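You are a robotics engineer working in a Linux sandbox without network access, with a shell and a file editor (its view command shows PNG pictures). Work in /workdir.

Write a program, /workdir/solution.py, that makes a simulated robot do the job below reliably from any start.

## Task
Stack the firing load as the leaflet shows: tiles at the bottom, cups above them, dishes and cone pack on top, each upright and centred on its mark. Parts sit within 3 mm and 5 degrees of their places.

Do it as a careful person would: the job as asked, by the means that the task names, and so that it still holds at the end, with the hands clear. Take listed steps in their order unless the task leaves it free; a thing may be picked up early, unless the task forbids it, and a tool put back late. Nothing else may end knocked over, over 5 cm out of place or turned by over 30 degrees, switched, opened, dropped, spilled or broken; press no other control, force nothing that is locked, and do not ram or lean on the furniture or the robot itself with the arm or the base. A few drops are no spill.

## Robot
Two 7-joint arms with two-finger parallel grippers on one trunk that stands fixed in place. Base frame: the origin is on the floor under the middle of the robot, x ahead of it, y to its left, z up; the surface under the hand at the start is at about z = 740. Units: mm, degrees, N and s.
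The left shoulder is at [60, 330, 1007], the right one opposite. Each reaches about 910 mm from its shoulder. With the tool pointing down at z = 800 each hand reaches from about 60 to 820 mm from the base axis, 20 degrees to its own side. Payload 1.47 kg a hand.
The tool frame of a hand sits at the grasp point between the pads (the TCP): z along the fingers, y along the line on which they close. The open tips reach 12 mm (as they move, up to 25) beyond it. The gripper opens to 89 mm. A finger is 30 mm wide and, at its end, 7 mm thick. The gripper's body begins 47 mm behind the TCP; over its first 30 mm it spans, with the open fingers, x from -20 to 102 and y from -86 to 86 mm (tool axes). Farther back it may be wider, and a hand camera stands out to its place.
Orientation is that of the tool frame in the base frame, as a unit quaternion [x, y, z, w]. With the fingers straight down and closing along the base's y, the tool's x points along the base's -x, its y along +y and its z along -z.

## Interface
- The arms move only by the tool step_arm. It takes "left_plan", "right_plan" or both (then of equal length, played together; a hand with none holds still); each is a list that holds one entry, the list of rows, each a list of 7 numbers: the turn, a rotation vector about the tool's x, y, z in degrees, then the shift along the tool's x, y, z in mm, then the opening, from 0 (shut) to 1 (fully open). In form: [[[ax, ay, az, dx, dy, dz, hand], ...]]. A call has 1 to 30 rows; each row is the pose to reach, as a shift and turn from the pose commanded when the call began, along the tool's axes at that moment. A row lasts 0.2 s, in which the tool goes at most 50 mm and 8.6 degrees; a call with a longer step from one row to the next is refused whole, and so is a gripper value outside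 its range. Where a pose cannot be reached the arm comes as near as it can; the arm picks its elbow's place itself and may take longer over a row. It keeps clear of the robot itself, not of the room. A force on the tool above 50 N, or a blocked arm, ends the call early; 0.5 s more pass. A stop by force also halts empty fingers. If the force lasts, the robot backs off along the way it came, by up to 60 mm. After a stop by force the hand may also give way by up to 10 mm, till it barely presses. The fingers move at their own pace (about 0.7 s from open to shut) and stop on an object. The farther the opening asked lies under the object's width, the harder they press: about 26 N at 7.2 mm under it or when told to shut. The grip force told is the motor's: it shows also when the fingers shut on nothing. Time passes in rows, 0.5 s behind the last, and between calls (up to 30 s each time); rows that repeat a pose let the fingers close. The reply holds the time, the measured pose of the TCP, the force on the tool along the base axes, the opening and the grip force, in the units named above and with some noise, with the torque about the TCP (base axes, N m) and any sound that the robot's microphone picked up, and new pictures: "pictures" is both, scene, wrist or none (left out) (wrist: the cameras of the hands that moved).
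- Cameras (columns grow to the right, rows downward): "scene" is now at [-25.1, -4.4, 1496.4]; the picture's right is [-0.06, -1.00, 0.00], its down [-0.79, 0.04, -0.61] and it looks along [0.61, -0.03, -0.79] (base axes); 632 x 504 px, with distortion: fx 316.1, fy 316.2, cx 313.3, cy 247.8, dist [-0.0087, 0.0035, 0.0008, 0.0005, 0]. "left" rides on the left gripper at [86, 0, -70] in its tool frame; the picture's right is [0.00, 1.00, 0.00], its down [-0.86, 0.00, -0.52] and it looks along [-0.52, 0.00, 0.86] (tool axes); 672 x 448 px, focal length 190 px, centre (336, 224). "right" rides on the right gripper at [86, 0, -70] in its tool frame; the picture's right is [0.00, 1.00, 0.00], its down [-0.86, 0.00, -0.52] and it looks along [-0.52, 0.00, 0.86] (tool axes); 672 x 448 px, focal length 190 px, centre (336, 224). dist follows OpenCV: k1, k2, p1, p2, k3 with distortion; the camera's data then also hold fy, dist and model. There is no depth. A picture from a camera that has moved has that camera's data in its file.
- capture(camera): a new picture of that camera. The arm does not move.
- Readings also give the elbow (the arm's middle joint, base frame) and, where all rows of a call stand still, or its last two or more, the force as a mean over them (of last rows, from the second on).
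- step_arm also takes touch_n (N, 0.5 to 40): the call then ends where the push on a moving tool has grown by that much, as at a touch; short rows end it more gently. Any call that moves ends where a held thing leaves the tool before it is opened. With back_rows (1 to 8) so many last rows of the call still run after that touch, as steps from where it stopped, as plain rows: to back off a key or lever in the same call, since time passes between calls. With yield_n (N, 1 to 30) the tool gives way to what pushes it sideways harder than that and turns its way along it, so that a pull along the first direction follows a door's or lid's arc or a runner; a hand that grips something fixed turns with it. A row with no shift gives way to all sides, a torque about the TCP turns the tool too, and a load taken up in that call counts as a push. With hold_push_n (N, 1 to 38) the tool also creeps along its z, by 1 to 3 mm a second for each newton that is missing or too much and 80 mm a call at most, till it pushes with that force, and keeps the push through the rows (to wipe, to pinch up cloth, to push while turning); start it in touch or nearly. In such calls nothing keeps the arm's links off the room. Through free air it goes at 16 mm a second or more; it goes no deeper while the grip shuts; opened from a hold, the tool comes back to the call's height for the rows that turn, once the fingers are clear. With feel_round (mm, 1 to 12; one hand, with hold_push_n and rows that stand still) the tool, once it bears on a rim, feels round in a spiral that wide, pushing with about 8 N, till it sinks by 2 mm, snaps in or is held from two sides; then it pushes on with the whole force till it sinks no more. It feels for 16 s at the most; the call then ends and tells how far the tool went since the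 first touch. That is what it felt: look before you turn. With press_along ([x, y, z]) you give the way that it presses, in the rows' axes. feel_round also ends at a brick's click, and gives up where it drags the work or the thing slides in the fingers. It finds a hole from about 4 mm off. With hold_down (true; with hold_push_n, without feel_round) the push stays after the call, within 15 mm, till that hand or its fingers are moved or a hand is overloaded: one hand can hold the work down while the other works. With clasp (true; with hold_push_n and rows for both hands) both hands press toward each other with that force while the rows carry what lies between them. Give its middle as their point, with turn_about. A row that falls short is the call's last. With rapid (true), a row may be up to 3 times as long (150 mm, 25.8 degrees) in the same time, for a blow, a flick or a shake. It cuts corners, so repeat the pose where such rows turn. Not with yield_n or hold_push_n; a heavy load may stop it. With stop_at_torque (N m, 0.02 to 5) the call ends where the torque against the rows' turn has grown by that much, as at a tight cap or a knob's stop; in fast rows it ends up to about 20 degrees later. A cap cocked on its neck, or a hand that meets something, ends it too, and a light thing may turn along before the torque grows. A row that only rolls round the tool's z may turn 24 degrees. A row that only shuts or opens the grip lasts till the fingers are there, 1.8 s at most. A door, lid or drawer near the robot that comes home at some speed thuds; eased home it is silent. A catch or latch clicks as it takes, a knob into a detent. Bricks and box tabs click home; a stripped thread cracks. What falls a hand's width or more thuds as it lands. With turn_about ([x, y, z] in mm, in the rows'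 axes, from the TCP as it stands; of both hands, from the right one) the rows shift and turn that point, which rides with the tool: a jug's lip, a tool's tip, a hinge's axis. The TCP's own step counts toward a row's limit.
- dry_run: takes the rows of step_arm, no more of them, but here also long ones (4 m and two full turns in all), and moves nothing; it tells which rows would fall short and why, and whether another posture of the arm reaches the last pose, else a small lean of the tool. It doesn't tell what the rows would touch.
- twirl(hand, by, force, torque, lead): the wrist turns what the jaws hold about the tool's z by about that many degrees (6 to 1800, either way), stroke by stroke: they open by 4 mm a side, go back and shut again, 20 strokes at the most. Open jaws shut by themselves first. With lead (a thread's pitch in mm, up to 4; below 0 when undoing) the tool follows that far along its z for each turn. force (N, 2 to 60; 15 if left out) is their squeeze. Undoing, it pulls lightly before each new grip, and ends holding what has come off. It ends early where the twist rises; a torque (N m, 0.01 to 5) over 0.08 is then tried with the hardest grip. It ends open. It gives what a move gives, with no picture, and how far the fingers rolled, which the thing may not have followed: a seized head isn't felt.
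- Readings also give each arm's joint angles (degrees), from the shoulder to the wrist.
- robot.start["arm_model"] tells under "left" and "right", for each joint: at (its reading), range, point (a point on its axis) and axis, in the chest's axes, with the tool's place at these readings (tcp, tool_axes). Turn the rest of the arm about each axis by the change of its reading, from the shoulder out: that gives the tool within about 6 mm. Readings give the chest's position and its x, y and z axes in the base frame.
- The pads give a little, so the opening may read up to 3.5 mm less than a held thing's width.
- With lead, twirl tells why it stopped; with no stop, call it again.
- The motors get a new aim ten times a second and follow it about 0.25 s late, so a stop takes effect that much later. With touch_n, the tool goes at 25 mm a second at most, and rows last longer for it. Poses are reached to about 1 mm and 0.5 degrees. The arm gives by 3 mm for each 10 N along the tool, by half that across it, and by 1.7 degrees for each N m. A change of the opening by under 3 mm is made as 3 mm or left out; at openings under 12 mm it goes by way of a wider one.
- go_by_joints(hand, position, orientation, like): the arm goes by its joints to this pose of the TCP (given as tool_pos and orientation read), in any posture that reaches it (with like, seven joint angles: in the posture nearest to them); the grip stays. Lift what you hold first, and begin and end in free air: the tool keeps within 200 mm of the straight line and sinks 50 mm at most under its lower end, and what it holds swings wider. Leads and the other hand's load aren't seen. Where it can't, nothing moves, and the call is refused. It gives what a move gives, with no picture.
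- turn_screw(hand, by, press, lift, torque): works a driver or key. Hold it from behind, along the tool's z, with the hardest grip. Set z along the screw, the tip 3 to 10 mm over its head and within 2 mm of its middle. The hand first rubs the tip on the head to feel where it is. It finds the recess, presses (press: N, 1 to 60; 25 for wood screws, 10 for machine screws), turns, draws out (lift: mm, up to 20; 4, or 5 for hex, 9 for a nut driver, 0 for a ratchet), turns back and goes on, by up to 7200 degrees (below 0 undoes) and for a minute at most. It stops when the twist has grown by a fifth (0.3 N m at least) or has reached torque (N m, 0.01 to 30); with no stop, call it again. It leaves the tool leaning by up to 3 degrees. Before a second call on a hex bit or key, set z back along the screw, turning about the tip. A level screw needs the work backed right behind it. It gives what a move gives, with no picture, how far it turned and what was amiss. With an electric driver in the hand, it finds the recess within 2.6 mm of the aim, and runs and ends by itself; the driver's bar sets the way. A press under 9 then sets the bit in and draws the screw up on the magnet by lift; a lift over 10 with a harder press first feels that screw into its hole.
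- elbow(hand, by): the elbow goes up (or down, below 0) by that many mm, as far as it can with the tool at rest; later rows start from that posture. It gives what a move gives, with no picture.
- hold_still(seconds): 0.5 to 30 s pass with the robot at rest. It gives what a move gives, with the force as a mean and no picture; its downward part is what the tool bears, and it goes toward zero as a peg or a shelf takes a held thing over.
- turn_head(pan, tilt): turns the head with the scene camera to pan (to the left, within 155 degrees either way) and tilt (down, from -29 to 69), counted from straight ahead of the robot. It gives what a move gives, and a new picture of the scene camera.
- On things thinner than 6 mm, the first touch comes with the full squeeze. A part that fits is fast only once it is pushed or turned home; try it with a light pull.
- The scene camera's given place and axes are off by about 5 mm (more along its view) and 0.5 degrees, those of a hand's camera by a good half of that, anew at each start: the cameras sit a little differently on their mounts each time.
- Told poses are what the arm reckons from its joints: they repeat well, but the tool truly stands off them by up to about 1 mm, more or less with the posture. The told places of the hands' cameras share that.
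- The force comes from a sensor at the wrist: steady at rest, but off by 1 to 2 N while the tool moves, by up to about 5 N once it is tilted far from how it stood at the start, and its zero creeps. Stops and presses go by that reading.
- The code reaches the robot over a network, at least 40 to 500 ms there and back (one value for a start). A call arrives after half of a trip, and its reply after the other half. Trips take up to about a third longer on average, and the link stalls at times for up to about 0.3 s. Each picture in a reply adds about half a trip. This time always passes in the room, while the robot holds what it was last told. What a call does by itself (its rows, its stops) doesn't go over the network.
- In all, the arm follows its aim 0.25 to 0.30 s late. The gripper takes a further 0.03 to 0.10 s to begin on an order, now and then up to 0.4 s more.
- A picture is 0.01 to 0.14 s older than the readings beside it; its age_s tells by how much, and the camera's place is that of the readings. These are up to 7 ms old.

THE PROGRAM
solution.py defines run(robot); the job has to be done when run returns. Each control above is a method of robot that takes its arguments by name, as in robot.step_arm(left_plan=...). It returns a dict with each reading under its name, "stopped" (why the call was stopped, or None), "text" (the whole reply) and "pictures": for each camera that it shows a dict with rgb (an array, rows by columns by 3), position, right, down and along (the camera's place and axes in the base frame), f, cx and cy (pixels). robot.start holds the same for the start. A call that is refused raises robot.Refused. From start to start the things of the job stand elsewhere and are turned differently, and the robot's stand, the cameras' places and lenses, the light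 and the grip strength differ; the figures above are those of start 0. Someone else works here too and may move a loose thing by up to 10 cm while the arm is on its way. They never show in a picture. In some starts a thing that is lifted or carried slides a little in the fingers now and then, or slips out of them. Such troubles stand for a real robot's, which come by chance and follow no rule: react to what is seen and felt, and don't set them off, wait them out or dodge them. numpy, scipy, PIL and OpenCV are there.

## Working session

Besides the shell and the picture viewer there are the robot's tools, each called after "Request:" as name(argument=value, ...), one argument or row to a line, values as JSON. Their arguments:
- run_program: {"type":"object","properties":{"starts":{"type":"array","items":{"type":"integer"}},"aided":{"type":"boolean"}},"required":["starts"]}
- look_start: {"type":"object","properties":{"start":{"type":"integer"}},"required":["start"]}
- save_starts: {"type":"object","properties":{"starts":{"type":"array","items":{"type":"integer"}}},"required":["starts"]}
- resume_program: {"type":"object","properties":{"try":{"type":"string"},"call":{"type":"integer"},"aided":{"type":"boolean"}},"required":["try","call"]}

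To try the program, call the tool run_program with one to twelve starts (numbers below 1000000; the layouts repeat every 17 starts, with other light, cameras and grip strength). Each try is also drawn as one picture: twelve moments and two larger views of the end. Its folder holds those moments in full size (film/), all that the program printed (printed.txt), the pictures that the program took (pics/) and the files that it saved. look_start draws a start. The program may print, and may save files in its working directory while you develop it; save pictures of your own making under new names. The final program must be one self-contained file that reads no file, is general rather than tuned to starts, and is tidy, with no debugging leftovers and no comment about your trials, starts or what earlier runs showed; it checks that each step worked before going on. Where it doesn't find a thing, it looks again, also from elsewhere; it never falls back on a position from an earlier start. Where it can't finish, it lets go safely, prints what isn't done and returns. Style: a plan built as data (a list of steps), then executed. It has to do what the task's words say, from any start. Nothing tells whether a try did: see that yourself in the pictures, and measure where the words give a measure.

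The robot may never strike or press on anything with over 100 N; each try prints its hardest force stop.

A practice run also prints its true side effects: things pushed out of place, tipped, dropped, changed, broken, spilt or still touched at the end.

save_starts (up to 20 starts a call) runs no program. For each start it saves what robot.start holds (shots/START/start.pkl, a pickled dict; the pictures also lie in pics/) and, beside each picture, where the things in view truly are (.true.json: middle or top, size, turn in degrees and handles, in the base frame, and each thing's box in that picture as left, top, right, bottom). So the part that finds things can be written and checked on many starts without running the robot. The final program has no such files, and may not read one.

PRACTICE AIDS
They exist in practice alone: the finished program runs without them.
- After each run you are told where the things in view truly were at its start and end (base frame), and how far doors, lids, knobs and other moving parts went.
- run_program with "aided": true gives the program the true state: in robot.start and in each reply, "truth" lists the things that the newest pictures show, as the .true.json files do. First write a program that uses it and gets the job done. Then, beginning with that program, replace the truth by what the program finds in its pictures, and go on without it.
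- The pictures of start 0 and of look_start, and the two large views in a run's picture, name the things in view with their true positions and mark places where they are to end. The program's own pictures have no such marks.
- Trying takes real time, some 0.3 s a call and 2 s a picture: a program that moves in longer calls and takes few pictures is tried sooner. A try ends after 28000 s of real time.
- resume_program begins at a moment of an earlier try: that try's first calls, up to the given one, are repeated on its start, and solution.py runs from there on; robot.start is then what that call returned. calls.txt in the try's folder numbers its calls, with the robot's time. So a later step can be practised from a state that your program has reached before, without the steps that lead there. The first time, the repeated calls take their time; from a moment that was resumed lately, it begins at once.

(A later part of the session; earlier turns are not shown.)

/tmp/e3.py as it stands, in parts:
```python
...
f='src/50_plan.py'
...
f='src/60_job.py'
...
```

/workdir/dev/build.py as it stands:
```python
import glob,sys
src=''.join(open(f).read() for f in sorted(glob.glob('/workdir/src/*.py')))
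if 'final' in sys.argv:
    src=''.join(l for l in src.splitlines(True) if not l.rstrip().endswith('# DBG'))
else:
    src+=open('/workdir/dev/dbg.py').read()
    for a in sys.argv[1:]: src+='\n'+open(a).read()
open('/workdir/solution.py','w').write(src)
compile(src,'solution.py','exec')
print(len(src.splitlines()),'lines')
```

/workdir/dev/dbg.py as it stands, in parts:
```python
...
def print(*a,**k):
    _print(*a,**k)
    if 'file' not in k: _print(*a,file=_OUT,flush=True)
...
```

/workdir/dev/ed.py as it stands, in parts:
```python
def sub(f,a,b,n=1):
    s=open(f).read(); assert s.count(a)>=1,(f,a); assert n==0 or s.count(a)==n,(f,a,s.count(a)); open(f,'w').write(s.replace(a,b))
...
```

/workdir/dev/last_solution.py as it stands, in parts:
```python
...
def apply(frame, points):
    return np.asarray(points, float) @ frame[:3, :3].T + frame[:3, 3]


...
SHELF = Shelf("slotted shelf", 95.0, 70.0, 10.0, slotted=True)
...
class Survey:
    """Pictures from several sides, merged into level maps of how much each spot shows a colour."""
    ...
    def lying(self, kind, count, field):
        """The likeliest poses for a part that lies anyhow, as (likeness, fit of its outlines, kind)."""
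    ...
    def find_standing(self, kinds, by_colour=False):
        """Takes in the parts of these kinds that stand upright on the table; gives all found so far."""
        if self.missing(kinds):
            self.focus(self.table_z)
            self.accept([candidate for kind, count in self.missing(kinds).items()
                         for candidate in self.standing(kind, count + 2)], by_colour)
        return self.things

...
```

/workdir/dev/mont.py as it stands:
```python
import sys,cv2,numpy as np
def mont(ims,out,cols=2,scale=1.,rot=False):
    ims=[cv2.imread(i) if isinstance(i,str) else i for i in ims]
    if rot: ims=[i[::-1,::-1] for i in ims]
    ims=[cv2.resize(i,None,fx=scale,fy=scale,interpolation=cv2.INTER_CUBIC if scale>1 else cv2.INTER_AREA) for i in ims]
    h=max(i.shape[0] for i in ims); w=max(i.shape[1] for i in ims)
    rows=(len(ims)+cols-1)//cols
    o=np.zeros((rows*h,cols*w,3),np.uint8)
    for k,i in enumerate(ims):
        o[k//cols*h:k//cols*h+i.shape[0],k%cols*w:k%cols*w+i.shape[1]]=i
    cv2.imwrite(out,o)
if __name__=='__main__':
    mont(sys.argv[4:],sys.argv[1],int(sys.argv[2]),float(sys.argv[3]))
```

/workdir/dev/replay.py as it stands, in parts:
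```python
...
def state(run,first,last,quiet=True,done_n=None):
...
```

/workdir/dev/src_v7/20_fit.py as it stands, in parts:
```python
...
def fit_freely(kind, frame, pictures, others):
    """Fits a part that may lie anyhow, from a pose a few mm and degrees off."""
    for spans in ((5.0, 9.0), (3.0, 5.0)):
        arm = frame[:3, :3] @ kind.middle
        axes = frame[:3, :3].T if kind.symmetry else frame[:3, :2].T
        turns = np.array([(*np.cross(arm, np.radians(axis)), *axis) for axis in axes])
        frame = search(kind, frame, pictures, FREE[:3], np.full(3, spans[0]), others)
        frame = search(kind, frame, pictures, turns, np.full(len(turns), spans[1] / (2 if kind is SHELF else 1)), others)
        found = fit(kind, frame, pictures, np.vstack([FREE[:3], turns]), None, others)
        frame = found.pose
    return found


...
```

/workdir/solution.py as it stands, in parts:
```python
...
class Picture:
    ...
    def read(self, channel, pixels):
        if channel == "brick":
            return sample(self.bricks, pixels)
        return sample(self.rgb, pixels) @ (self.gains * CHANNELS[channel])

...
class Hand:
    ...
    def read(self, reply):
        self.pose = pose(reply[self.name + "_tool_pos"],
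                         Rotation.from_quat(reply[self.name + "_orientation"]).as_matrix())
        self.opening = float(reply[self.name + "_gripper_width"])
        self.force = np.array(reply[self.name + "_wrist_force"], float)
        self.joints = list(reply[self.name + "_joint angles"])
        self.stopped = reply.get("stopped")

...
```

```bash
cd /workdir; for s in 140 142 143 145; do echo == $s; head -22 runs/032_start$s/printed.txt | cut -c1-200; done; OMP_NUM_THREADS=1 python3 dev/replay.py runs/032_start140 48 67
```

```text
== 140
LETGO the middle shelf on the short props [653. 281. 820.] 96
At the middle shelf on the short props: let go.
To be done again: the first tile on the bottom shelf.
UNFOUND unfired pink tile [619.0, 230.0, 758.0] -77.0 0 116
  TILTED slotted kiln shelf [662.0, 289.0, 771.0] -2.0 22 pics 51 62
UNFOUND unfired pink tile [619.0, 230.0, 758.0] -77.0 0 116
  TILTED slotted kiln shelf [662.0, 289.0, 771.0] -2.0 22 pics 51 70
At the first tile on the bottom shelf: a tile is not to be seen, or lies where no hand can set it upright.
UNFOUND unfired pink tile [619.0, 230.0, 758.0] -77.0 0 116
  TILTED slotted kiln shelf [662.0, 289.0, 771.0] -2.0 22 pics 71 82
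UNFOUND unfired pink tile [619.0, 230.0, 758.0] -77.0 0 116
  TILTED slotted kiln shelf [662.0, 289.0, 771.0] -2.0 22 pics 71 90
At the first tile on the bottom shelf: a tile is not to be seen, or lies where no hand can set it upright.
UNFOUND unfired pink tile [619.0, 230.0, 758.0] -77.0 0 116
  TILTED slotted kiln shelf [662.0, 289.0, 771.0] -2.0 22 pics 91 110
At the first tile on the bottom shelf: a tile is not to be seen, or lies where no hand can set it upright.
UNFOUND unfired pink tile [619.0, 230.0, 758.0] -77.0 0 116
  TILTED slotted kiln shelf [662.0, 289.0, 771.0] -2.0 22 pics 111 130
At the first tile on the bottom shelf: a tile is not to be seen, or lies where no hand can set it upright.
UNFOUND unfired pink tile [619.0, 230.0, 758.0] -77.0 0 116
  TILTED slotted kiln shelf [662.0, 289.0, 771.0] -2.0 22 pics 131 150
At the first tile on the bottom shelf: a tile is not to be seen, or lies where no hand can set it upright.
== 142
LETGO the first cup on the middle shelf [574. -36. 836.] 33
At the first cup on the middle shelf: let go.
  TILTED unfired teal cup [580.0, -72.0, 768.0] 87.0 29 pics 54 65
SHIFT cup 29 [580. -72. 768.] to 0 [ 500. -380.  740.] right 2.2 [(-98, 1), (-133, 30)]
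LETGO the top shelf on the tall props [599. -26. 888.] 38
At the top shelf on the tall props: let go.
To be done again: the first cup on the middle shelf.
To be done again: the second cup on the middle shelf.
To be done again: the second tall prop on its spigot.
To be done again: the third tall prop on its spigot.
UNFOUND tall kiln prop [610.0, 552.0, 752.0] -80.0 90 477
  TILTED tall kiln prop [547.0, 22.0, 802.0] -101.0 90 pics 106 117
  TILTED tall kiln prop [610.0, 552.0, 752.0] -80.0 90 pics 106 117
  TILTED slotted kiln shelf [613.0, -89.0, 783.0] -54.0 19 pics 106 117
UNFOUND tall kiln prop [610.0, 552.0, 752.0] -80.0 90 477
  TILTED tall kiln prop [547.0, 22.0, 802.0] -101.0 90 pics 106 125
  TILTED tall kiln prop [610.0, 552.0, 752.0] -80.0 90 pics 106 125
  TILTED slotted kiln shelf [613.0, -89.0, 783.0] -54.0 19 pics 106 125
SHIFT slotted shelf 19 [612. -89. 783.] to 0 [ 580. -220.  740.] right 2.3 [(-54, -30), (-60, -15)]
UNFOUND tall kiln prop [610.0, 552.0, 752.0] -80.0 90 477
  TILTED tall kiln prop [547.0, 22.0, 802.0] -101.0 90 pics 130 149
  TILTED tall kiln prop [610.0, 552.0, 752.0] -80.0 90 pics 130 149
== 143
At the second cup on the middle shelf: the cup is not where it was.
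LETGO the second cup on the middle shelf [540.  65. 828.] 77
At the second cup on the middle shelf: let go.
  TILTED unfired teal cup [514.0, -18.0, 761.0] 105.0 87 pics 74 85
SHIFT cup 90 [514. -19. 764.] to 15 [ 500. -214.  747.] right 6.4 [(-167, -30), (-89, 45)]
LETGO the top shelf on the tall props [638. -73. 889.] 92
At the top shelf on the tall props: let go.
To be done again: the first cup on the middle shelf.
To be done again: the first tall prop on its spigot.
UNFOUND tall kiln prop [5059.0, -11417.0, -60003.0] -123.0 95 999
  TILTED unfired teal cup [602.0, 38.0, 811.0] -68.0 11 pics 120 131
  TILTED tall kiln prop [5059.0, -11417.0, -60003.0] -123.0 95 pics 120 131
  TILTED slotted kiln shelf [652.0, -127.0, 771.0] -6.0 22 pics 120 131
UNFOUND tall kiln prop [5059.0, -11417.0, -60003.0] -123.0 95 999
  TILTED unfired teal cup [602.0, 38.0, 811.0] -68.0 11 pics 120 139
  TILTED tall kiln prop [5059.0, -11417.0, -60003.0] -123.0 95 pics 120 139
  TILTED slotted kiln shelf [652.0, -127.0, 771.0] -6.0 22 pics 120 139
SHIFT slotted shelf 22 [ 652. -127.  773.] to 0 [ 500. -220.  741.] right 2.4 [(174, 0), (-150, 0)]
UNFOUND tall kiln prop [5059.0, -11417.0, -60003.0] -123.0 95 999
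  TILTED unfired teal cup [602.0, 38.0, 811.0] -68.0 11 pics 144 155
  TILTED tall kiln prop [5059.0, -11417.0, -60003.0] -123.0 95 pics 144 155
UNFOUND tall kiln prop [5059.0, -11417.0, -60003.0] -123.0 95 999
== 145
LETGO the second cup on the middle shelf [538. -31. 833.] 61
At the second cup on the middle shelf: let go.
  TILTED unfired teal cup [583.0, -106.0, 762.0] -138.0 87 pics 63 74
SHIFT cup 90 [ 582. -105.  764.] to 15 [ 496. -216.  747.] right 4.2 [(-50, -30), (-44, 45)]
LETGO the top shelf on the tall props [606. 119. 891.] 34
At the top shelf on the tall props: let go.
To be done again: the third tall prop on its spigot.
UNFOUND slotted kiln shelf [661.0, 273.0, 745.0] 159.0 180 221
UNFOUND tall kiln prop [617.0, 177.0, 752.0] -91.0 90 183
  TILTED slotted kiln shelf [661.0, 273.0, 745.0] 159.0 180 pics 110 121
  TILTED tall kiln prop [617.0, 177.0, 752.0] -91.0 90 pics 110 121
UNFOUND slotted kiln shelf [661.0, 273.0, 745.0] 159.0 180 220
UNFOUND tall kiln prop [617.0, 177.0, 752.0] -91.0 90 183
  TILTED slotted kiln shelf [661.0, 273.0, 745.0] 159.0 180 pics 110 129
  TILTED tall kiln prop [617.0, 177.0, 752.0] -91.0 90 pics 110 129
At the third tall prop on its spigot: a tall prop is not to be seen, or lies where no hand can set it upright.
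UNFOUND slotted kiln shelf [661.0, 273.0, 745.0] 159.0 180 221
UNFOUND tall kiln prop [617.0, 177.0, 752.0] -91.0 90 183
  TILTED slotted kiln shelf [661.0, 273.0, 745.0] 159.0 180 pics 130 141
  TILTED tall kiln prop [617.0, 177.0, 752.0] -91.0 90 pics 130 141
UNFOUND slotted kiln shelf [661.0, 273.0, 745.0] 159.0 180 220
  TILTED slotted kiln shelf [661.0, 273.0, 745.0] 159.0 180 pics 130 149
6
slotted shelf [661.97 289.36 770.91] 22
bottom shelf [632.55 173.71 746.81] 0
tile [618.88 230.58 758.31] 0
tile [646.14 116.28 758.31] 0
short prop [666.83 262.94 766.81] 0
short prop [703.72 111.17 766.81] 0
short prop [580.58 160.66 766.81] 0
slotted shelf [ 685.75 -182.87  744.47] 0
dish [ 511.7  -235.38  749.47] 0
dish [ 406.16 -261.11  749.47] 0
cup [520.47  12.41 761.47] 0
cone pack [450.61 116.24 745.47] 0
cup [ 459.01 -127.64  761.47] 0
tall prop [472.97 203.58 767.47] 0
tall prop [500.6  360.28 767.47] 0
tall prop [385.62 325.05 767.47] 0
picks 0
spots 38
```

View /workdir/runs/032_start140/film.png

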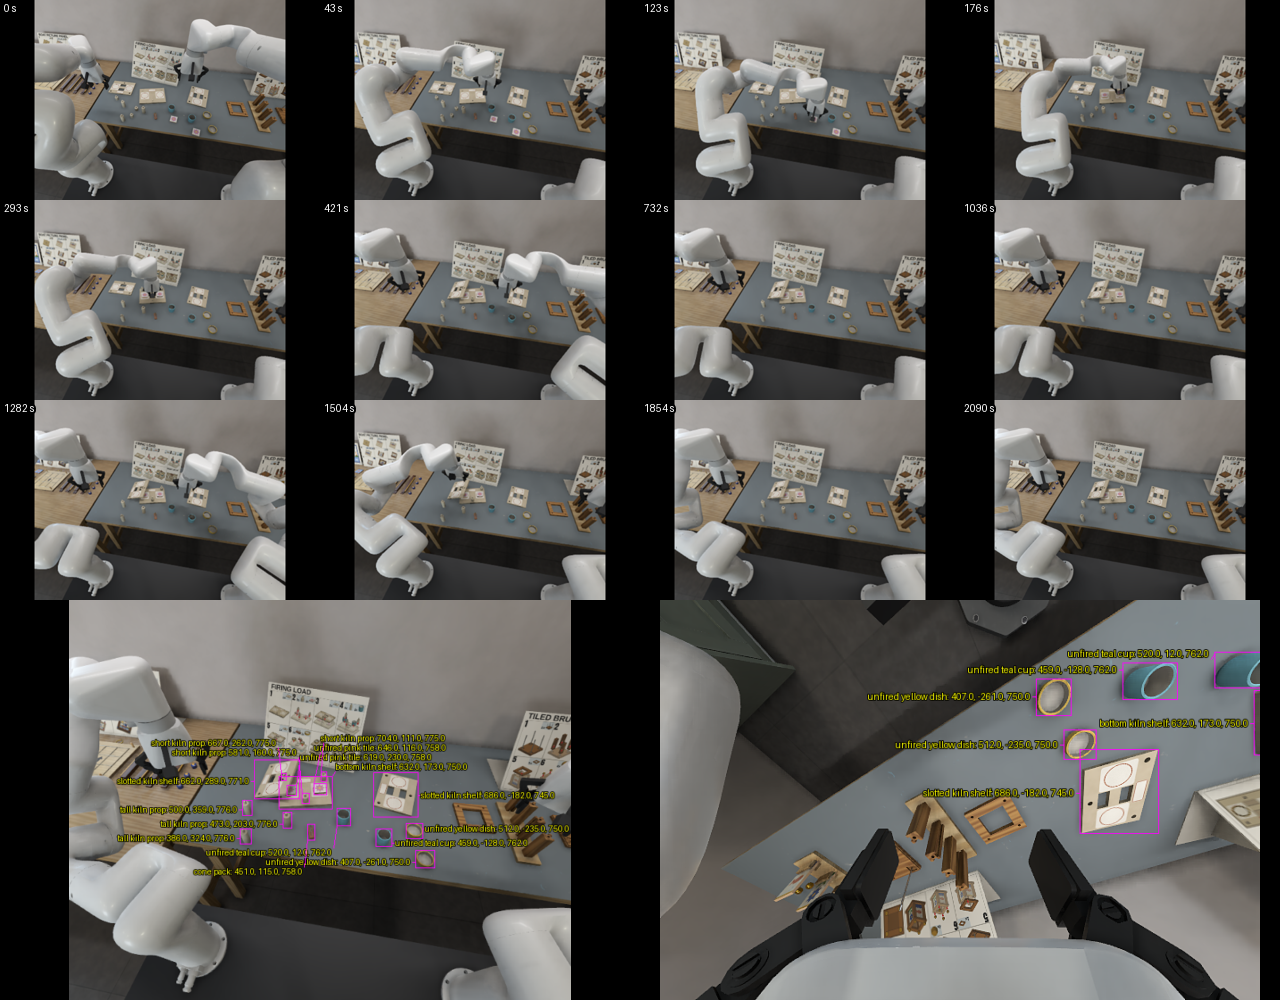

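```bash
cd /workdir; for s in 140 142 143; do echo == $s; grep -n -A28 "At the .* shelf on .* let go" runs/032_start$s/notes.txt | grep -v snap | cut -c1-200; done
```

```text
== 140
223:At the middle shelf on the short props: let go.
224-  reverse slotted shelf 1.00 0.88
225-  candidate slotted shelf 0.94 [ 685.67 -182.94  739.47] -11.14 1.00 5.37
226-  reverse slotted shelf 0.16 0.13
227-  candidate slotted shelf 0.59 [757.41 154.45 739.47] -98.05 0.16 5.50
228-  reverse slotted shelf 0.25 0.20
229-  candidate slotted shelf 0.55 [662.19 292.36 739.47] -4.79 0.25 5.50
230-  lying slotted shelf [620.   296.   749.47] 0.67 [661.26 283.77 794.63] 36.55 fit [661.72 285.86 781.57] 31.29 0.30 5.25
231-  lying slotted shelf [718.   294.   749.47] 0.64 [664.72 287.54 749.49] 3.09 fit [667.14 292.97 745.35] 4.21 0.28 5.44
232-  lying slotted shelf [670.   310.   749.47] 0.64 [664.85 287.79 748.8 ] 2.90 fit [661.32 289.3  759.12] 11.97 0.31 5.40
233-  lying slotted shelf [654.   138.   749.47] 0.75 [633.84 174.58 747.95] 1.73 fit [632.89 173.93 748.53] 1.01 0.34 5.11
234-measure bottom shelf [632.52 174.22 739.36] -76.57 moved [-0.03  0.51 -0.45] 0.74 3.96 | true [632.0, 173.0, 750.0] yaw -77.0 tilt 0 d [-0.5 -1.2  0.6]
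236-measure tile [619.09 231.37 753.36] 103.08 moved [0.2  0.27 0.  ] 0.31 5.00 | true [619.0, 230.0, 758.0] yaw -77.0 tilt 0 d [-0.1 -1.4  0.4]
238-measure tile [646.12 116.85 753.36] 103.87 moved [0.05 0.07 0.  ] 0.84 5.00 | true [646.0, 116.0, 758.0] yaw -166.0 tilt 0 d [-0.1 -0.8  0.4]
240-measure short prop [667.7  262.91 753.36] -76.57 moved [ 0.84 -0.52  0.  ] 0.61 4.87 | true [667.0, 262.0, 775.0] yaw -98.0 tilt 2 d [-0.7 -0.9  0.6]
242-measure short prop [704.03 111.68 753.36] -151.57 moved [0.38 0.05 0.  ] 0.85 4.73 | true [704.0, 111.0, 775.0] yaw -55.0 tilt 0 d [-0.  -0.7  0.6]
244-measure short prop [580.69 161.21 753.36] 148.43 moved [ 0.15 -0.    0.  ] 0.78 5.35 | true [581.0, 160.0, 775.0] yaw 46.0 tilt 0 d [ 0.3 -1.2  0.6]
246-  misfit the second tile on the bottom shelf 0.10 0.44
247-  misfit the first short prop on its peg 0.81 0.00
248-  misfit the second short prop on its peg 1.18 0.00
249-  misfit the third short prop on its peg 0.84 0.00
250-To be done again: the first tile on the bottom shelf.
251-  reverse slotted shelf 1.00 0.88
== 142
413:At the top shelf on the tall props: let go.
414-  lying slotted shelf [ 650.   -118.    750.17] 0.83 [612.56 -89.71 783.02] 18.88 fit [612.28 -89.38 782.83] 19.08 0.96 5.84
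415-  lying slotted shelf [604.   -50.   778.17] 0.78 [613.52 -90.13 782.28] 12.21 fit [612.28 -89.38 782.83] 19.08 0.96 5.84
416-  lying slotted shelf [652.   -68.   750.17] 0.77 [613.75 -89.77 781.87] 12.76 fit [612.28 -89.38 782.83] 19.08 0.96 5.84
417-  lying slotted shelf [ 602.   -100.    778.17] 0.83 [612.31 -89.55 783.52] 18.77 fit [612.28 -89.38 782.83] 19.08 0.96 5.84
418-  lying slotted shelf [628.    -6.   764.17] 0.60 [643.98 -45.27 793.98] 15.38 fit [637.68 -42.76 799.77] 18.77 0.33 5.48
419-measure slotted shelf [595.23  23.35 780.05] -7.56 moved [ 0.02  0.29 -0.25] 0.64 4.40 | true [596.0, 23.0, 785.0] yaw -7.0 tilt 0 d [ 0.8 -0.3 -0.1]
421-measure cup [532.95  31.56 790.05] 127.44 moved [-4.3   0.64  0.  ] 0.11 5.88 | true [545.0, 61.0, 812.0] yaw 76.0 tilt 0 d [12.  29.4 -0.1]
423-measure cup [656.35  11.41 790.05] 7.44 moved [ 2.14 -3.68  0.  ] 0.09 5.24 | true [660.0, 44.0, 812.0] yaw -106.0 tilt 0 d [ 3.7 32.6 -0.1]
425-measure tall prop [523.93  88.78 790.05] 7.44 moved [-1.76  2.37  0.  ] 0.65 5.64 | true [525.0, 88.0, 826.0] yaw -149.0 tilt 2 d [ 1.1 -0.8 -0.1]
427-measure tall prop [681.25  61.47 790.05] 7.44 moved [ 1.76 -5.19  0.  ] 0.30 5.10 | true [547.0, 22.0, 802.0] yaw -101.0 tilt 90 d [-134.2  -39.5  -24.1]
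429-measure tall prop [586.33 -34.1  790.05] 7.44 moved [-1.78 -3.63  0.  ] 0.29 5.80 | true [547.0, 22.0, 802.0] yaw -101.0 tilt 90 d [-39.3  56.1 -24.1]
431-  misfit the first tall prop on its spigot 2.08 0.00
432-To be done again: the first cup on the middle shelf.
433-To be done again: the second cup on the middle shelf.
434-To be done again: the second tall prop on its spigot.
435-To be done again: the third tall prop on its spigot.
436-  lying slotted shelf [ 652.   -126.    750.17] 0.85 [614.31 -88.76 779.23] 11.94 fit [612.28 -89.38 782.83] 19.08 0.96 5.84
437-  lying slotted shelf [ 608.   -102.    764.17] 0.85 [614.04 -88.5  779.88] 12.21 fit [612.28 -89.38 782.83] 19.08 0.96 5.84
438-  lying slotted shelf [654.   -76.   750.17] 0.82 [614.   -88.53 779.75] 12.44 fit [612.28 -89.38 782.83] 19.08 0.96 5.84
439-  lying slotted shelf [ 702.   -124.    750.17] 0.57 [681.15 -87.53 787.84] 21.93 fit [675.77 -84.91 782.39] 26.67 0.18 4.69
440-  candidate dish 1.16 [ 428.78 -259.86  740.17] 0.00 0.83 5.43
441-  candidate dish 1.15 [ 395.36 -393.04  740.17] 0.00 0.76 2.69
== 143
445:At the top shelf on the tall props: let go.
446-  lying slotted shelf [632.   -72.   751.17] 0.62 [646.98 -83.28 795.07] 14.01 fit [649.63 -76.21 789.87] 2.75 0.28 5.73
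447-  lying slotted shelf [ 612.   -118.    751.17] 0.83 [ 651.45 -127.54  774.1 ] 21.26 fit [ 651.15 -127.43  773.29] 22.31 0.92 5.69
448-  lying slotted shelf [630.   -22.   751.17] 0.72 [621.73  30.65 786.25] 0.86 fit [621.55  30.1  786.75] 0.10 0.63 5.91
449-  lying slotted shelf [ 674.   -100.    751.17] 0.83 [ 651.35 -127.49  773.94] 21.46 fit [ 651.15 -127.43  773.29] 22.31 0.92 5.69
450-  lying slotted shelf [ 716.   -128.    751.17] 0.73 [ 651.1  -128.34  774.17] 11.37 fit [ 651.15 -127.43  773.29] 22.31 0.92 5.69
451-measure slotted shelf [621.23  29.87 781.87] 83.62 moved [-0.26 -1.19  0.5 ] 0.68 4.50 | true [622.0, 31.0, 785.0] yaw 84.0 tilt 0 d [ 0.8  1.1 -1.9]
453-measure cup [610.7  -23.37 791.87] 8.62 moved [-4.36  4.84  0.  ] 0.11 5.90 | true [602.0, 38.0, 811.0] yaw -68.0 tilt 11 d [-8.7 61.4 -2.9]
455-measure cup [628.86  88.74 791.87] 8.62 moved [ 0.15 -0.32  0.  ] 0.73 5.82 | true [629.0, 90.0, 812.0] yaw -153.0 tilt 0 d [ 0.1  1.3 -1.9]
457-measure tall prop [552.9  -44.61 791.87] -6.38 moved [-5.35 -4.15  0.  ] 0.24 5.82 | true [675.0, 25.0, 826.0] yaw -12.0 tilt 0 d [122.1  69.6  -1.9]
459-measure tall prop [576.69 113.15 791.87] -6.38 moved [0.54 0.42 0.  ] 0.77 5.79 | true [577.0, 114.0, 826.0] yaw -114.0 tilt 0 d [ 0.3  0.8 -1.9]
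461-measure tall prop [674.54  23.93 791.87] 8.62 moved [0.15 0.18 0.  ] 0.77 4.83 | true [675.0, 25.0, 826.0] yaw -12.0 tilt 0 d [ 0.5  1.1 -1.9]
463-  misfit the second cup on the middle shelf 1.19 0.00
464-  misfit the second tall prop on its spigot 0.76 0.00
465-  misfit the third tall prop on its spigot 0.31 0.00
466-To be done again: the first cup on the middle shelf.
467-To be done again: the first tall prop on its spigot.
468-  lying slotted shelf [ 712.   -128.    751.17] 0.76 [ 654.29 -124.24  766.84] 11.34 fit [ 651.15 -127.43  773.29] 22.31 0.92 5.69
469-  lying slotted shelf [ 614.   -124.    751.17] 0.78 [ 651.95 -125.36  771.42] 16.01 fit [ 651.15 -127.43  773.29] 22.31 0.92 5.69
470-  lying slotted shelf [ 664.   -112.    779.17] 0.83 [ 651.36 -127.32  774.03] 21.44 fit [ 651.15 -127.43  773.29] 22.31 0.92 5.69
471-  lying slotted shelf [ 674.   -162.    765.17] 0.82 [ 651.52 -127.3   773.87] 21.42 fit [ 651.39 -127.3   773.05] 22.27 0.93 5.06
472-  candidate dish 1.12 [ 512.45 -368.43  741.17] 0.00 0.70 3.84
473-  candidate dish 1.09 [ 542.36 -476.1   741.17] 0.00 0.73 3.47
```

```bash
cd /workdir; cat dev/stray.py | head -70; cat > dev/shelffind.py <<'E'
import sys; sys.path.insert(0,'/workdir/dev')
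from replay import *
import core,time
cases=[('runs/032_start140',51,62),('runs/032_start140',71,82),('runs/032_start140',91,110),('runs/032_start141',49,60),('runs/032_start142',106,117),('runs/032_start143',120,131),('runs/032_start144',48,59),('runs/030_start326',48,59)]
for run,a,b in cases[int(sys.argv[1])::2]:
    job,P=state(run,a,b)
    tr=[t for p in P for t in p.truth or [] if t['name'].startswith('slotted') and (t['tilt']>3 or t['centre'][2]>795)][-1]
    S=Survey(P,job.table.z); S.find_standing((SHELF,)); t0=time.process_time()
    out=[(l,f.match,np.linalg.norm(apply(f.pose,SHELF.middle)-tr['centre'])) for l,f,k in S.lying(SHELF,5,job.table.field)]
    print(run,a,tr['tilt'],'%.0fs'%(time.process_time()-t0),*['%.2f+%.2f/%.0f'%o for o in out],flush=True)
E
export OMP_NUM_THREADS=1; python3 dev/shelffind.py 0 > /tmp/a.txt & python3 dev/shelffind.py 1 > /tmp/b.txt; wait; cat /tmp/a.txt /tmp/b.txt
```

```text
# general finder on logged surveys
import sys; sys.path.insert(0,'/workdir/dev')
from core import *
import core,time
cv2.setNumThreads(1)
CASES=[('019_start105',27),('019_start105',62),('019_start105',85),('019_start107',25),('019_start107',58),('019_start107',84),
('019_start109',27),('019_start109',59),('019_start109',85),('019_start110',24),('019_start110',59),('019_start110',85),
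('019_start112',27),('019_start112',59),('018_start103',15),('018_start106',15),('018_start104',50),('017_start50',69),('012_start37',80),('012_start43',121)]
HALF={BASE:10,SHELF:5,SHORT_PROP:21,TALL_PROP:36,TILE:4.2,CUP:22,DISH:10,CONES:18}
def load_case(i,n=20):
    run,a=CASES[i]; run='runs/'+run
    if '012_' in run: n=12
    P,H=load_some(run,range(a,a+n),True)
    truth=[]
    for p in P[::-1]:
        for t in p.truth or []:
            if t['name'] in KINDS and not any(np.linalg.norm(np.subtract(t['centre'],o['centre']))<5 for o in truth): truth.append(t)
    e=P[0].entry
    st=[Thing(BYNAME[n],Pp) for n,Pp,s in e['things'] if s and np.isfinite(Pp).all()]
    if truth: st=[t for t in st if dist(t,truth)[0]<4]
    return P,e['z'],st,truth
def field(i):
    s=int(CASES[i][0].split('start')[1])%17
    top=pickle.load(open('/workdir/dev/table%02d.pkl'%s,'rb'))['top']
    return (cv2.morphologyEx(np.uint8(top),cv2.MORPH_CLOSE,np.ones((25,25)))&footprint(area(*WORK_AREA,0.)))>0
def dist(t,truth):
    c=apply(t.pose,[0,0,HALF[t.kind]]); ts=[x for x in truth if KINDS[x['name']] is t.kind]
    if not ts: return 999,None
    x=min(ts,key=lambda x:np.linalg.norm(x['centre']-c)); return np.linalg.norm(x['centre']-c),x
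if __name__=='__main__':
  n=12 if '-12' in sys.argv else 20
  for i in [int(a) for a in sys.argv[1:] if a[0]!='-']:
    P,z,st,truth=load_case(i,n); log=[]; fld=field(i)
    core.note=lambda *a:log.append(a)
    t0=time.process_time(); S=Survey(P,z,st); std=[]
    t1=time.process_time(); S.find_shelves(fld); S.find_small_parts(fld)
    print('==',i,CASES[i],'%.0f+%.0fs'%(t1-t0,time.process_time()-t1),'missing',[k.name for k in S.missing()])
    if '-v' in sys.argv:
        for a in log:
            if a[0] in('  lying','  shelf'): print(*[('%.2f'%x if isinstance(x,(float,np.floating)) else np.round(x).astype(int) if isinstance(x,np.ndarray) else x) for x in a])
    for t in S.things:
        d,x=dist(t,truth)
        if t not in st and (t.fallen or t.pose[2,3]>z+3 or 3<d<999): print('   ','STD' if t in std else '','%-13s'%t.kind.name,t.middle.round(),'tilt %.1f'%tilt_of(t.pose),'| d %.1f tilt %s'%(d,x['tilt']) if x else '')
    for x in truth:
        if not any(dist(t,[x])[0]<5 for t in S.things): print('    UNFOUND',x['name'],x['centre'],x['tilt'])
    pickle.dump(dict(z=z,things=[(t.kind.name,t.pose) for t in S.things],sur=S.surroundings()),open('/workdir/dev/case%02d.pkl'%i,'wb'))
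runs/032_start140 51 22 6s 0.67+0.30/11 0.64+0.28/26 0.64+0.31/12 0.75+0.34/121 0.64+0.26/24
runs/032_start140 91 22 6s 0.72+0.94/0 0.68+0.39/118 0.65+0.91/0 0.78+0.31/119 0.68+0.47/6
runs/032_start142 106 19 5s 0.83+0.96/1 0.78+0.96/1 0.77+0.96/1 0.83+0.96/1 0.78+0.94/1
runs/032_start144 48 18 5s 0.91+0.98/1 0.91+0.98/1 0.92+0.98/1 0.72+0.30/105 0.92+0.98/1
runs/032_start140 71 22 5s 0.65+0.38/8 0.77+0.69/0 0.65+0.43/7 0.75+0.35/121 0.65+0.42/7
runs/032_start141 49 16 6s 0.86+0.94/1 0.86+0.95/1 0.86+0.95/1 0.86+0.95/1 0.84+0.94/1
runs/032_start143 120 22 5s 0.62+0.25/60 0.83+0.92/2 0.72+0.63/161 0.83+0.92/2 0.73+0.92/2
runs/030_start326 48 0 8s 0.90+0.96/2 0.90+0.96/2 0.90+0.96/2 0.91+0.96/2 0.78+0.38/13
```

```bash
cd /workdir; python3 - <<'E'
import sys; sys.path.insert(0,'dev')
from ed import *
sub('src/20_fit.py','''    for spans in ((5.0, 9.0), (3.0, 5.0)):
        arm''','''    rounds = ((9.0, 7.0), (7.0, 6.0), (5.0, 4.5), (3.0, 2.5)) if kind is SHELF else ((5.0, 9.0), (3.0, 5.0))
    for shift, swing in rounds:
        arm''')
sub('src/20_fit.py','np.full(3, spans[0])','np.full(3, shift)')
sub('src/20_fit.py','np.full(len(turns), spans[1] / (2 if kind is SHELF else 1))','np.full(len(turns), swing)')
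E
export OMP_NUM_THREADS=1; python3 dev/shelffind.py 0 > /tmp/a.txt & python3 dev/shelffind.py 1 > /tmp/b.txt; wait; cat /tmp/a.txt /tmp/b.txt
```

```text
runs/032_start140 51 22 8s 0.67+0.84/1 0.64+0.29/28 0.64+0.84/1 0.75+0.34/121 0.64+0.84/1
runs/032_start140 91 22 8s 0.72+0.94/0 0.68+0.38/118 0.65+0.91/0 0.78+0.32/119 0.68+0.91/0
runs/032_start142 106 19 7s 0.83+0.96/1 0.78+0.96/1 0.77+0.96/1 0.83+0.96/1 0.78+0.94/1
runs/032_start144 48 18 8s 0.91+0.98/1 0.91+0.98/1 0.92+0.98/1 0.72+0.30/105 0.92+0.98/1
runs/032_start140 71 22 8s 0.65+0.81/0 0.77+0.69/0 0.65+0.81/0 0.75+0.35/121 0.65+0.81/0
runs/032_start141 49 16 8s 0.86+0.94/1 0.86+0.95/1 0.86+0.95/1 0.86+0.95/1 0.84+0.94/1
runs/032_start143 120 22 8s 0.62+0.26/60 0.83+0.92/2 0.72+0.63/161 0.83+0.92/2 0.73+0.92/2
runs/030_start326 48 0 8s 0.90+0.96/2 0.90+0.96/2 0.90+0.96/2 0.91+0.96/2 0.78+0.96/2
```

```bash
cd /workdir; python3 dev/build.py final; python3 -m pyflakes solution.py 2>&1 | head; awk 'length>120{print FILENAME":"FNR": "length}' solution.py | wc -l;  awk 'length>120{print FNR": "$0}' solution.py; python3 - <<'E'
import ast,re,collections
src=open('/workdir/solution.py').read()
t=ast.parse(src)
names=set()
for n in ast.walk(t):
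    if isinstance(n,(ast.FunctionDef,ast.ClassDef)): names.add(n.name)
    elif isinstance(n,ast.Name) and isinstance(n.ctx,ast.Store): names.add(n.id)
    elif isinstance(n,ast.Attribute) and isinstance(n.ctx,ast.Store): names.add(n.attr)
    elif isinstance(n,ast.alias): names.add((n.asname or n.name))
    elif isinstance(n,ast.arg): names.add(n.arg)
use=collections.Counter()
for n in ast.walk(t):
    if isinstance(n,ast.Name) and isinstance(n.ctx,ast.Load): use[n.id]+=1
    elif isinstance(n,ast.Attribute) and isinstance(n.ctx,ast.Load): use[n.attr]+=1
print('unused',sorted(x for x in names if not use[x]))
for f in ast.walk(t):
    if isinstance(f,ast.FunctionDef):
        st={n.id for n in ast.walk(f) if isinstance(n,ast.Name) and isinstance(n.ctx,ast.Store)}|{a.arg for a in f.args.args}
        ld={n.id for n in ast.walk(f) if isinstance(n,ast.Name) and isinstance(n.ctx,ast.Load)}
        if st-ld-{'_','self'}: print(f.name,st-ld-{'_','self'})
E
```

```text
2179 lines
python3.13: No module named pyflakes
27
204:     return Patch(colour, 1.0, np.vstack([ring(radius, z, count) for z in levels]), np.tile(spokes(count), (len(levels), 1)))
387:         self.skin = (wall("clay", 11.5, np.linspace(1.0, shoulder - 1.0, 5), 12), wall("clay", 3.5, shoulder + np.array([7, 11, 15]), 6),
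412:                      Patch(colour, 1.0, ring(radius - 2.0, height)), Patch(colour, -1.0, ring(radius - 9.0, height, 10)),
459:     skin = (Patch("brick", 1.0, area((-22, -8, 8, 22), (-6, 6), 12.0)), Patch("brick", 1.0, area((-22, -8, 8, 22), (-6, 6), 0.0), -UP),
734:     spread = [0.7] + [4.0, 4.0, 4.0, 0.5, 0.5, 0.5] * len(mounts) + [20.0] * 3 * len(shelves) + [0.3] * 3 * len(pictures)
926:         return [pose(start[:3, 3] + t * shift, turn((yaws[0] + t * (yaws[1] - yaws[0])) * UP) @ tilts[0] @ turn(t * swing))
935:             error = np.concatenate([self.pose[:3, 3] - reached[:3, 3], reached[:3, :3] @ turn_between(reached, self.pose)])
1103:             total += cv2.warpPerspective(image, to_picture(picture, z), MAP_SIZE, flags=cv2.INTER_LINEAR | cv2.WARP_INVERSE_MAP)
1119:                 kernel = kernels.setdefault((patch.colour, z + round(patch.points[0, 2])), np.zeros((2 * half + 1,) * 2))
1153:             points = ((patch.points + out * faces - kind.middle) @ rotations.transpose(0, 2, 1) + middles[:, None]).astype(np.float32)
1156:                 yield toward @ faces.T, sample(weights, pixels, cv2.BORDER_CONSTANT) / 255, sample(shares[patch.colour], pixels) / 255
1168:         return shown / (total + 15.0) - 0.6 * spilt / (beside + 15.0) - 0.03 * np.maximum(self.table_z - 1.5 - lowest, 0)
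1181:             steps = (spread * changed * random.uniform(0.3, 1.5, len(parents)))[:, None] * random.normal(size=(len(parents), 6))
1183:             turns = Rotation.from_rotvec(steps[:, 3:]) * turns[parents] * flips[changed * random.integers(len(flips), size=len(parents))]
1198:         signs = np.array([blur(sum(self.layer(colour, z, 1.0) for colour in kind.signals), 0.3 * narrow) for z in levels])
1218:         lying = [kind.rest((90, 0, 0))] + [pose((0, 0, 12.0 * np.sin(np.radians(tilt))), turn((tilt, 0, 0))) for tilt in (20, 45)]
1322:     return other.kind.solids[0].distance(apply(inverse(other.pose), thing.middle)) < min(0.8 * body.narrow, body.high / 2 - 2.0)
1414:         side = area(np.arange(-half, half + 1.0, 2.0), np.arange(1.0 - middle[2], middle[2]), 0.0)[:, [0, 2, 1]] @ turn(yaw * UP).T
1421:         clear &= (np.abs(shifts[:, 0] - aside) > 3) | ((shifts - (aside, 0, 0)) @ axes.T @ thing.pose[2, :3] > lift + 2.5)
1521:     tilts = [turned] if turned or kind is SHELF else [tilt for tilt in (0.0, 15.0, 30.0) if tilt < 0.6 * kind.steadiness]
1535:             cost = (pose_cost(hand, tool, hover_height(thing, tool), opened(kind, width), relief) + stretch_cost(hand, tool)
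1560:         costs += [np.inf if route is chosen else 0.3 * (route.grip is chosen.grip) + 0.8 * (gap(route.target, chosen.target) < 70.0)
1963:             twists = np.array([[*axes[:, 0], 0, 0, 0], [*axes[:, 2], 0, 0, 0], [0, 0, 0, *axes[:, 1]], [*axes[:, 1], 0, 0, 0]])
1966:             fits = [fit(kind, shifted(frame, -sunk * UP), [picture], FREE[[2]], (6.0,)) for sunk in np.arange(0.0, kind.overlap, 9.0)]
2024:                 tools = [shifted(frame @ route.grip, height * UP) for frame in (part.pose, route.target) for height in (60.0, 0.0, 60.0)]
2043:         thing.pose = target if tilt_of(target) > 45.0 else upright(*apply(target, thing.kind.middle)[:2], self.table.z, yaw_of(target))
2073:         return thing.kind is SHELF and thing.middle[2] > self.shelves[-1].top + 2.0 and gap(thing.pose, self.base.pose) < 130.0
unused ['_', '__init__', 'run']
edges {'eye'}
width {'yaw'}
edges {'eye'}
```

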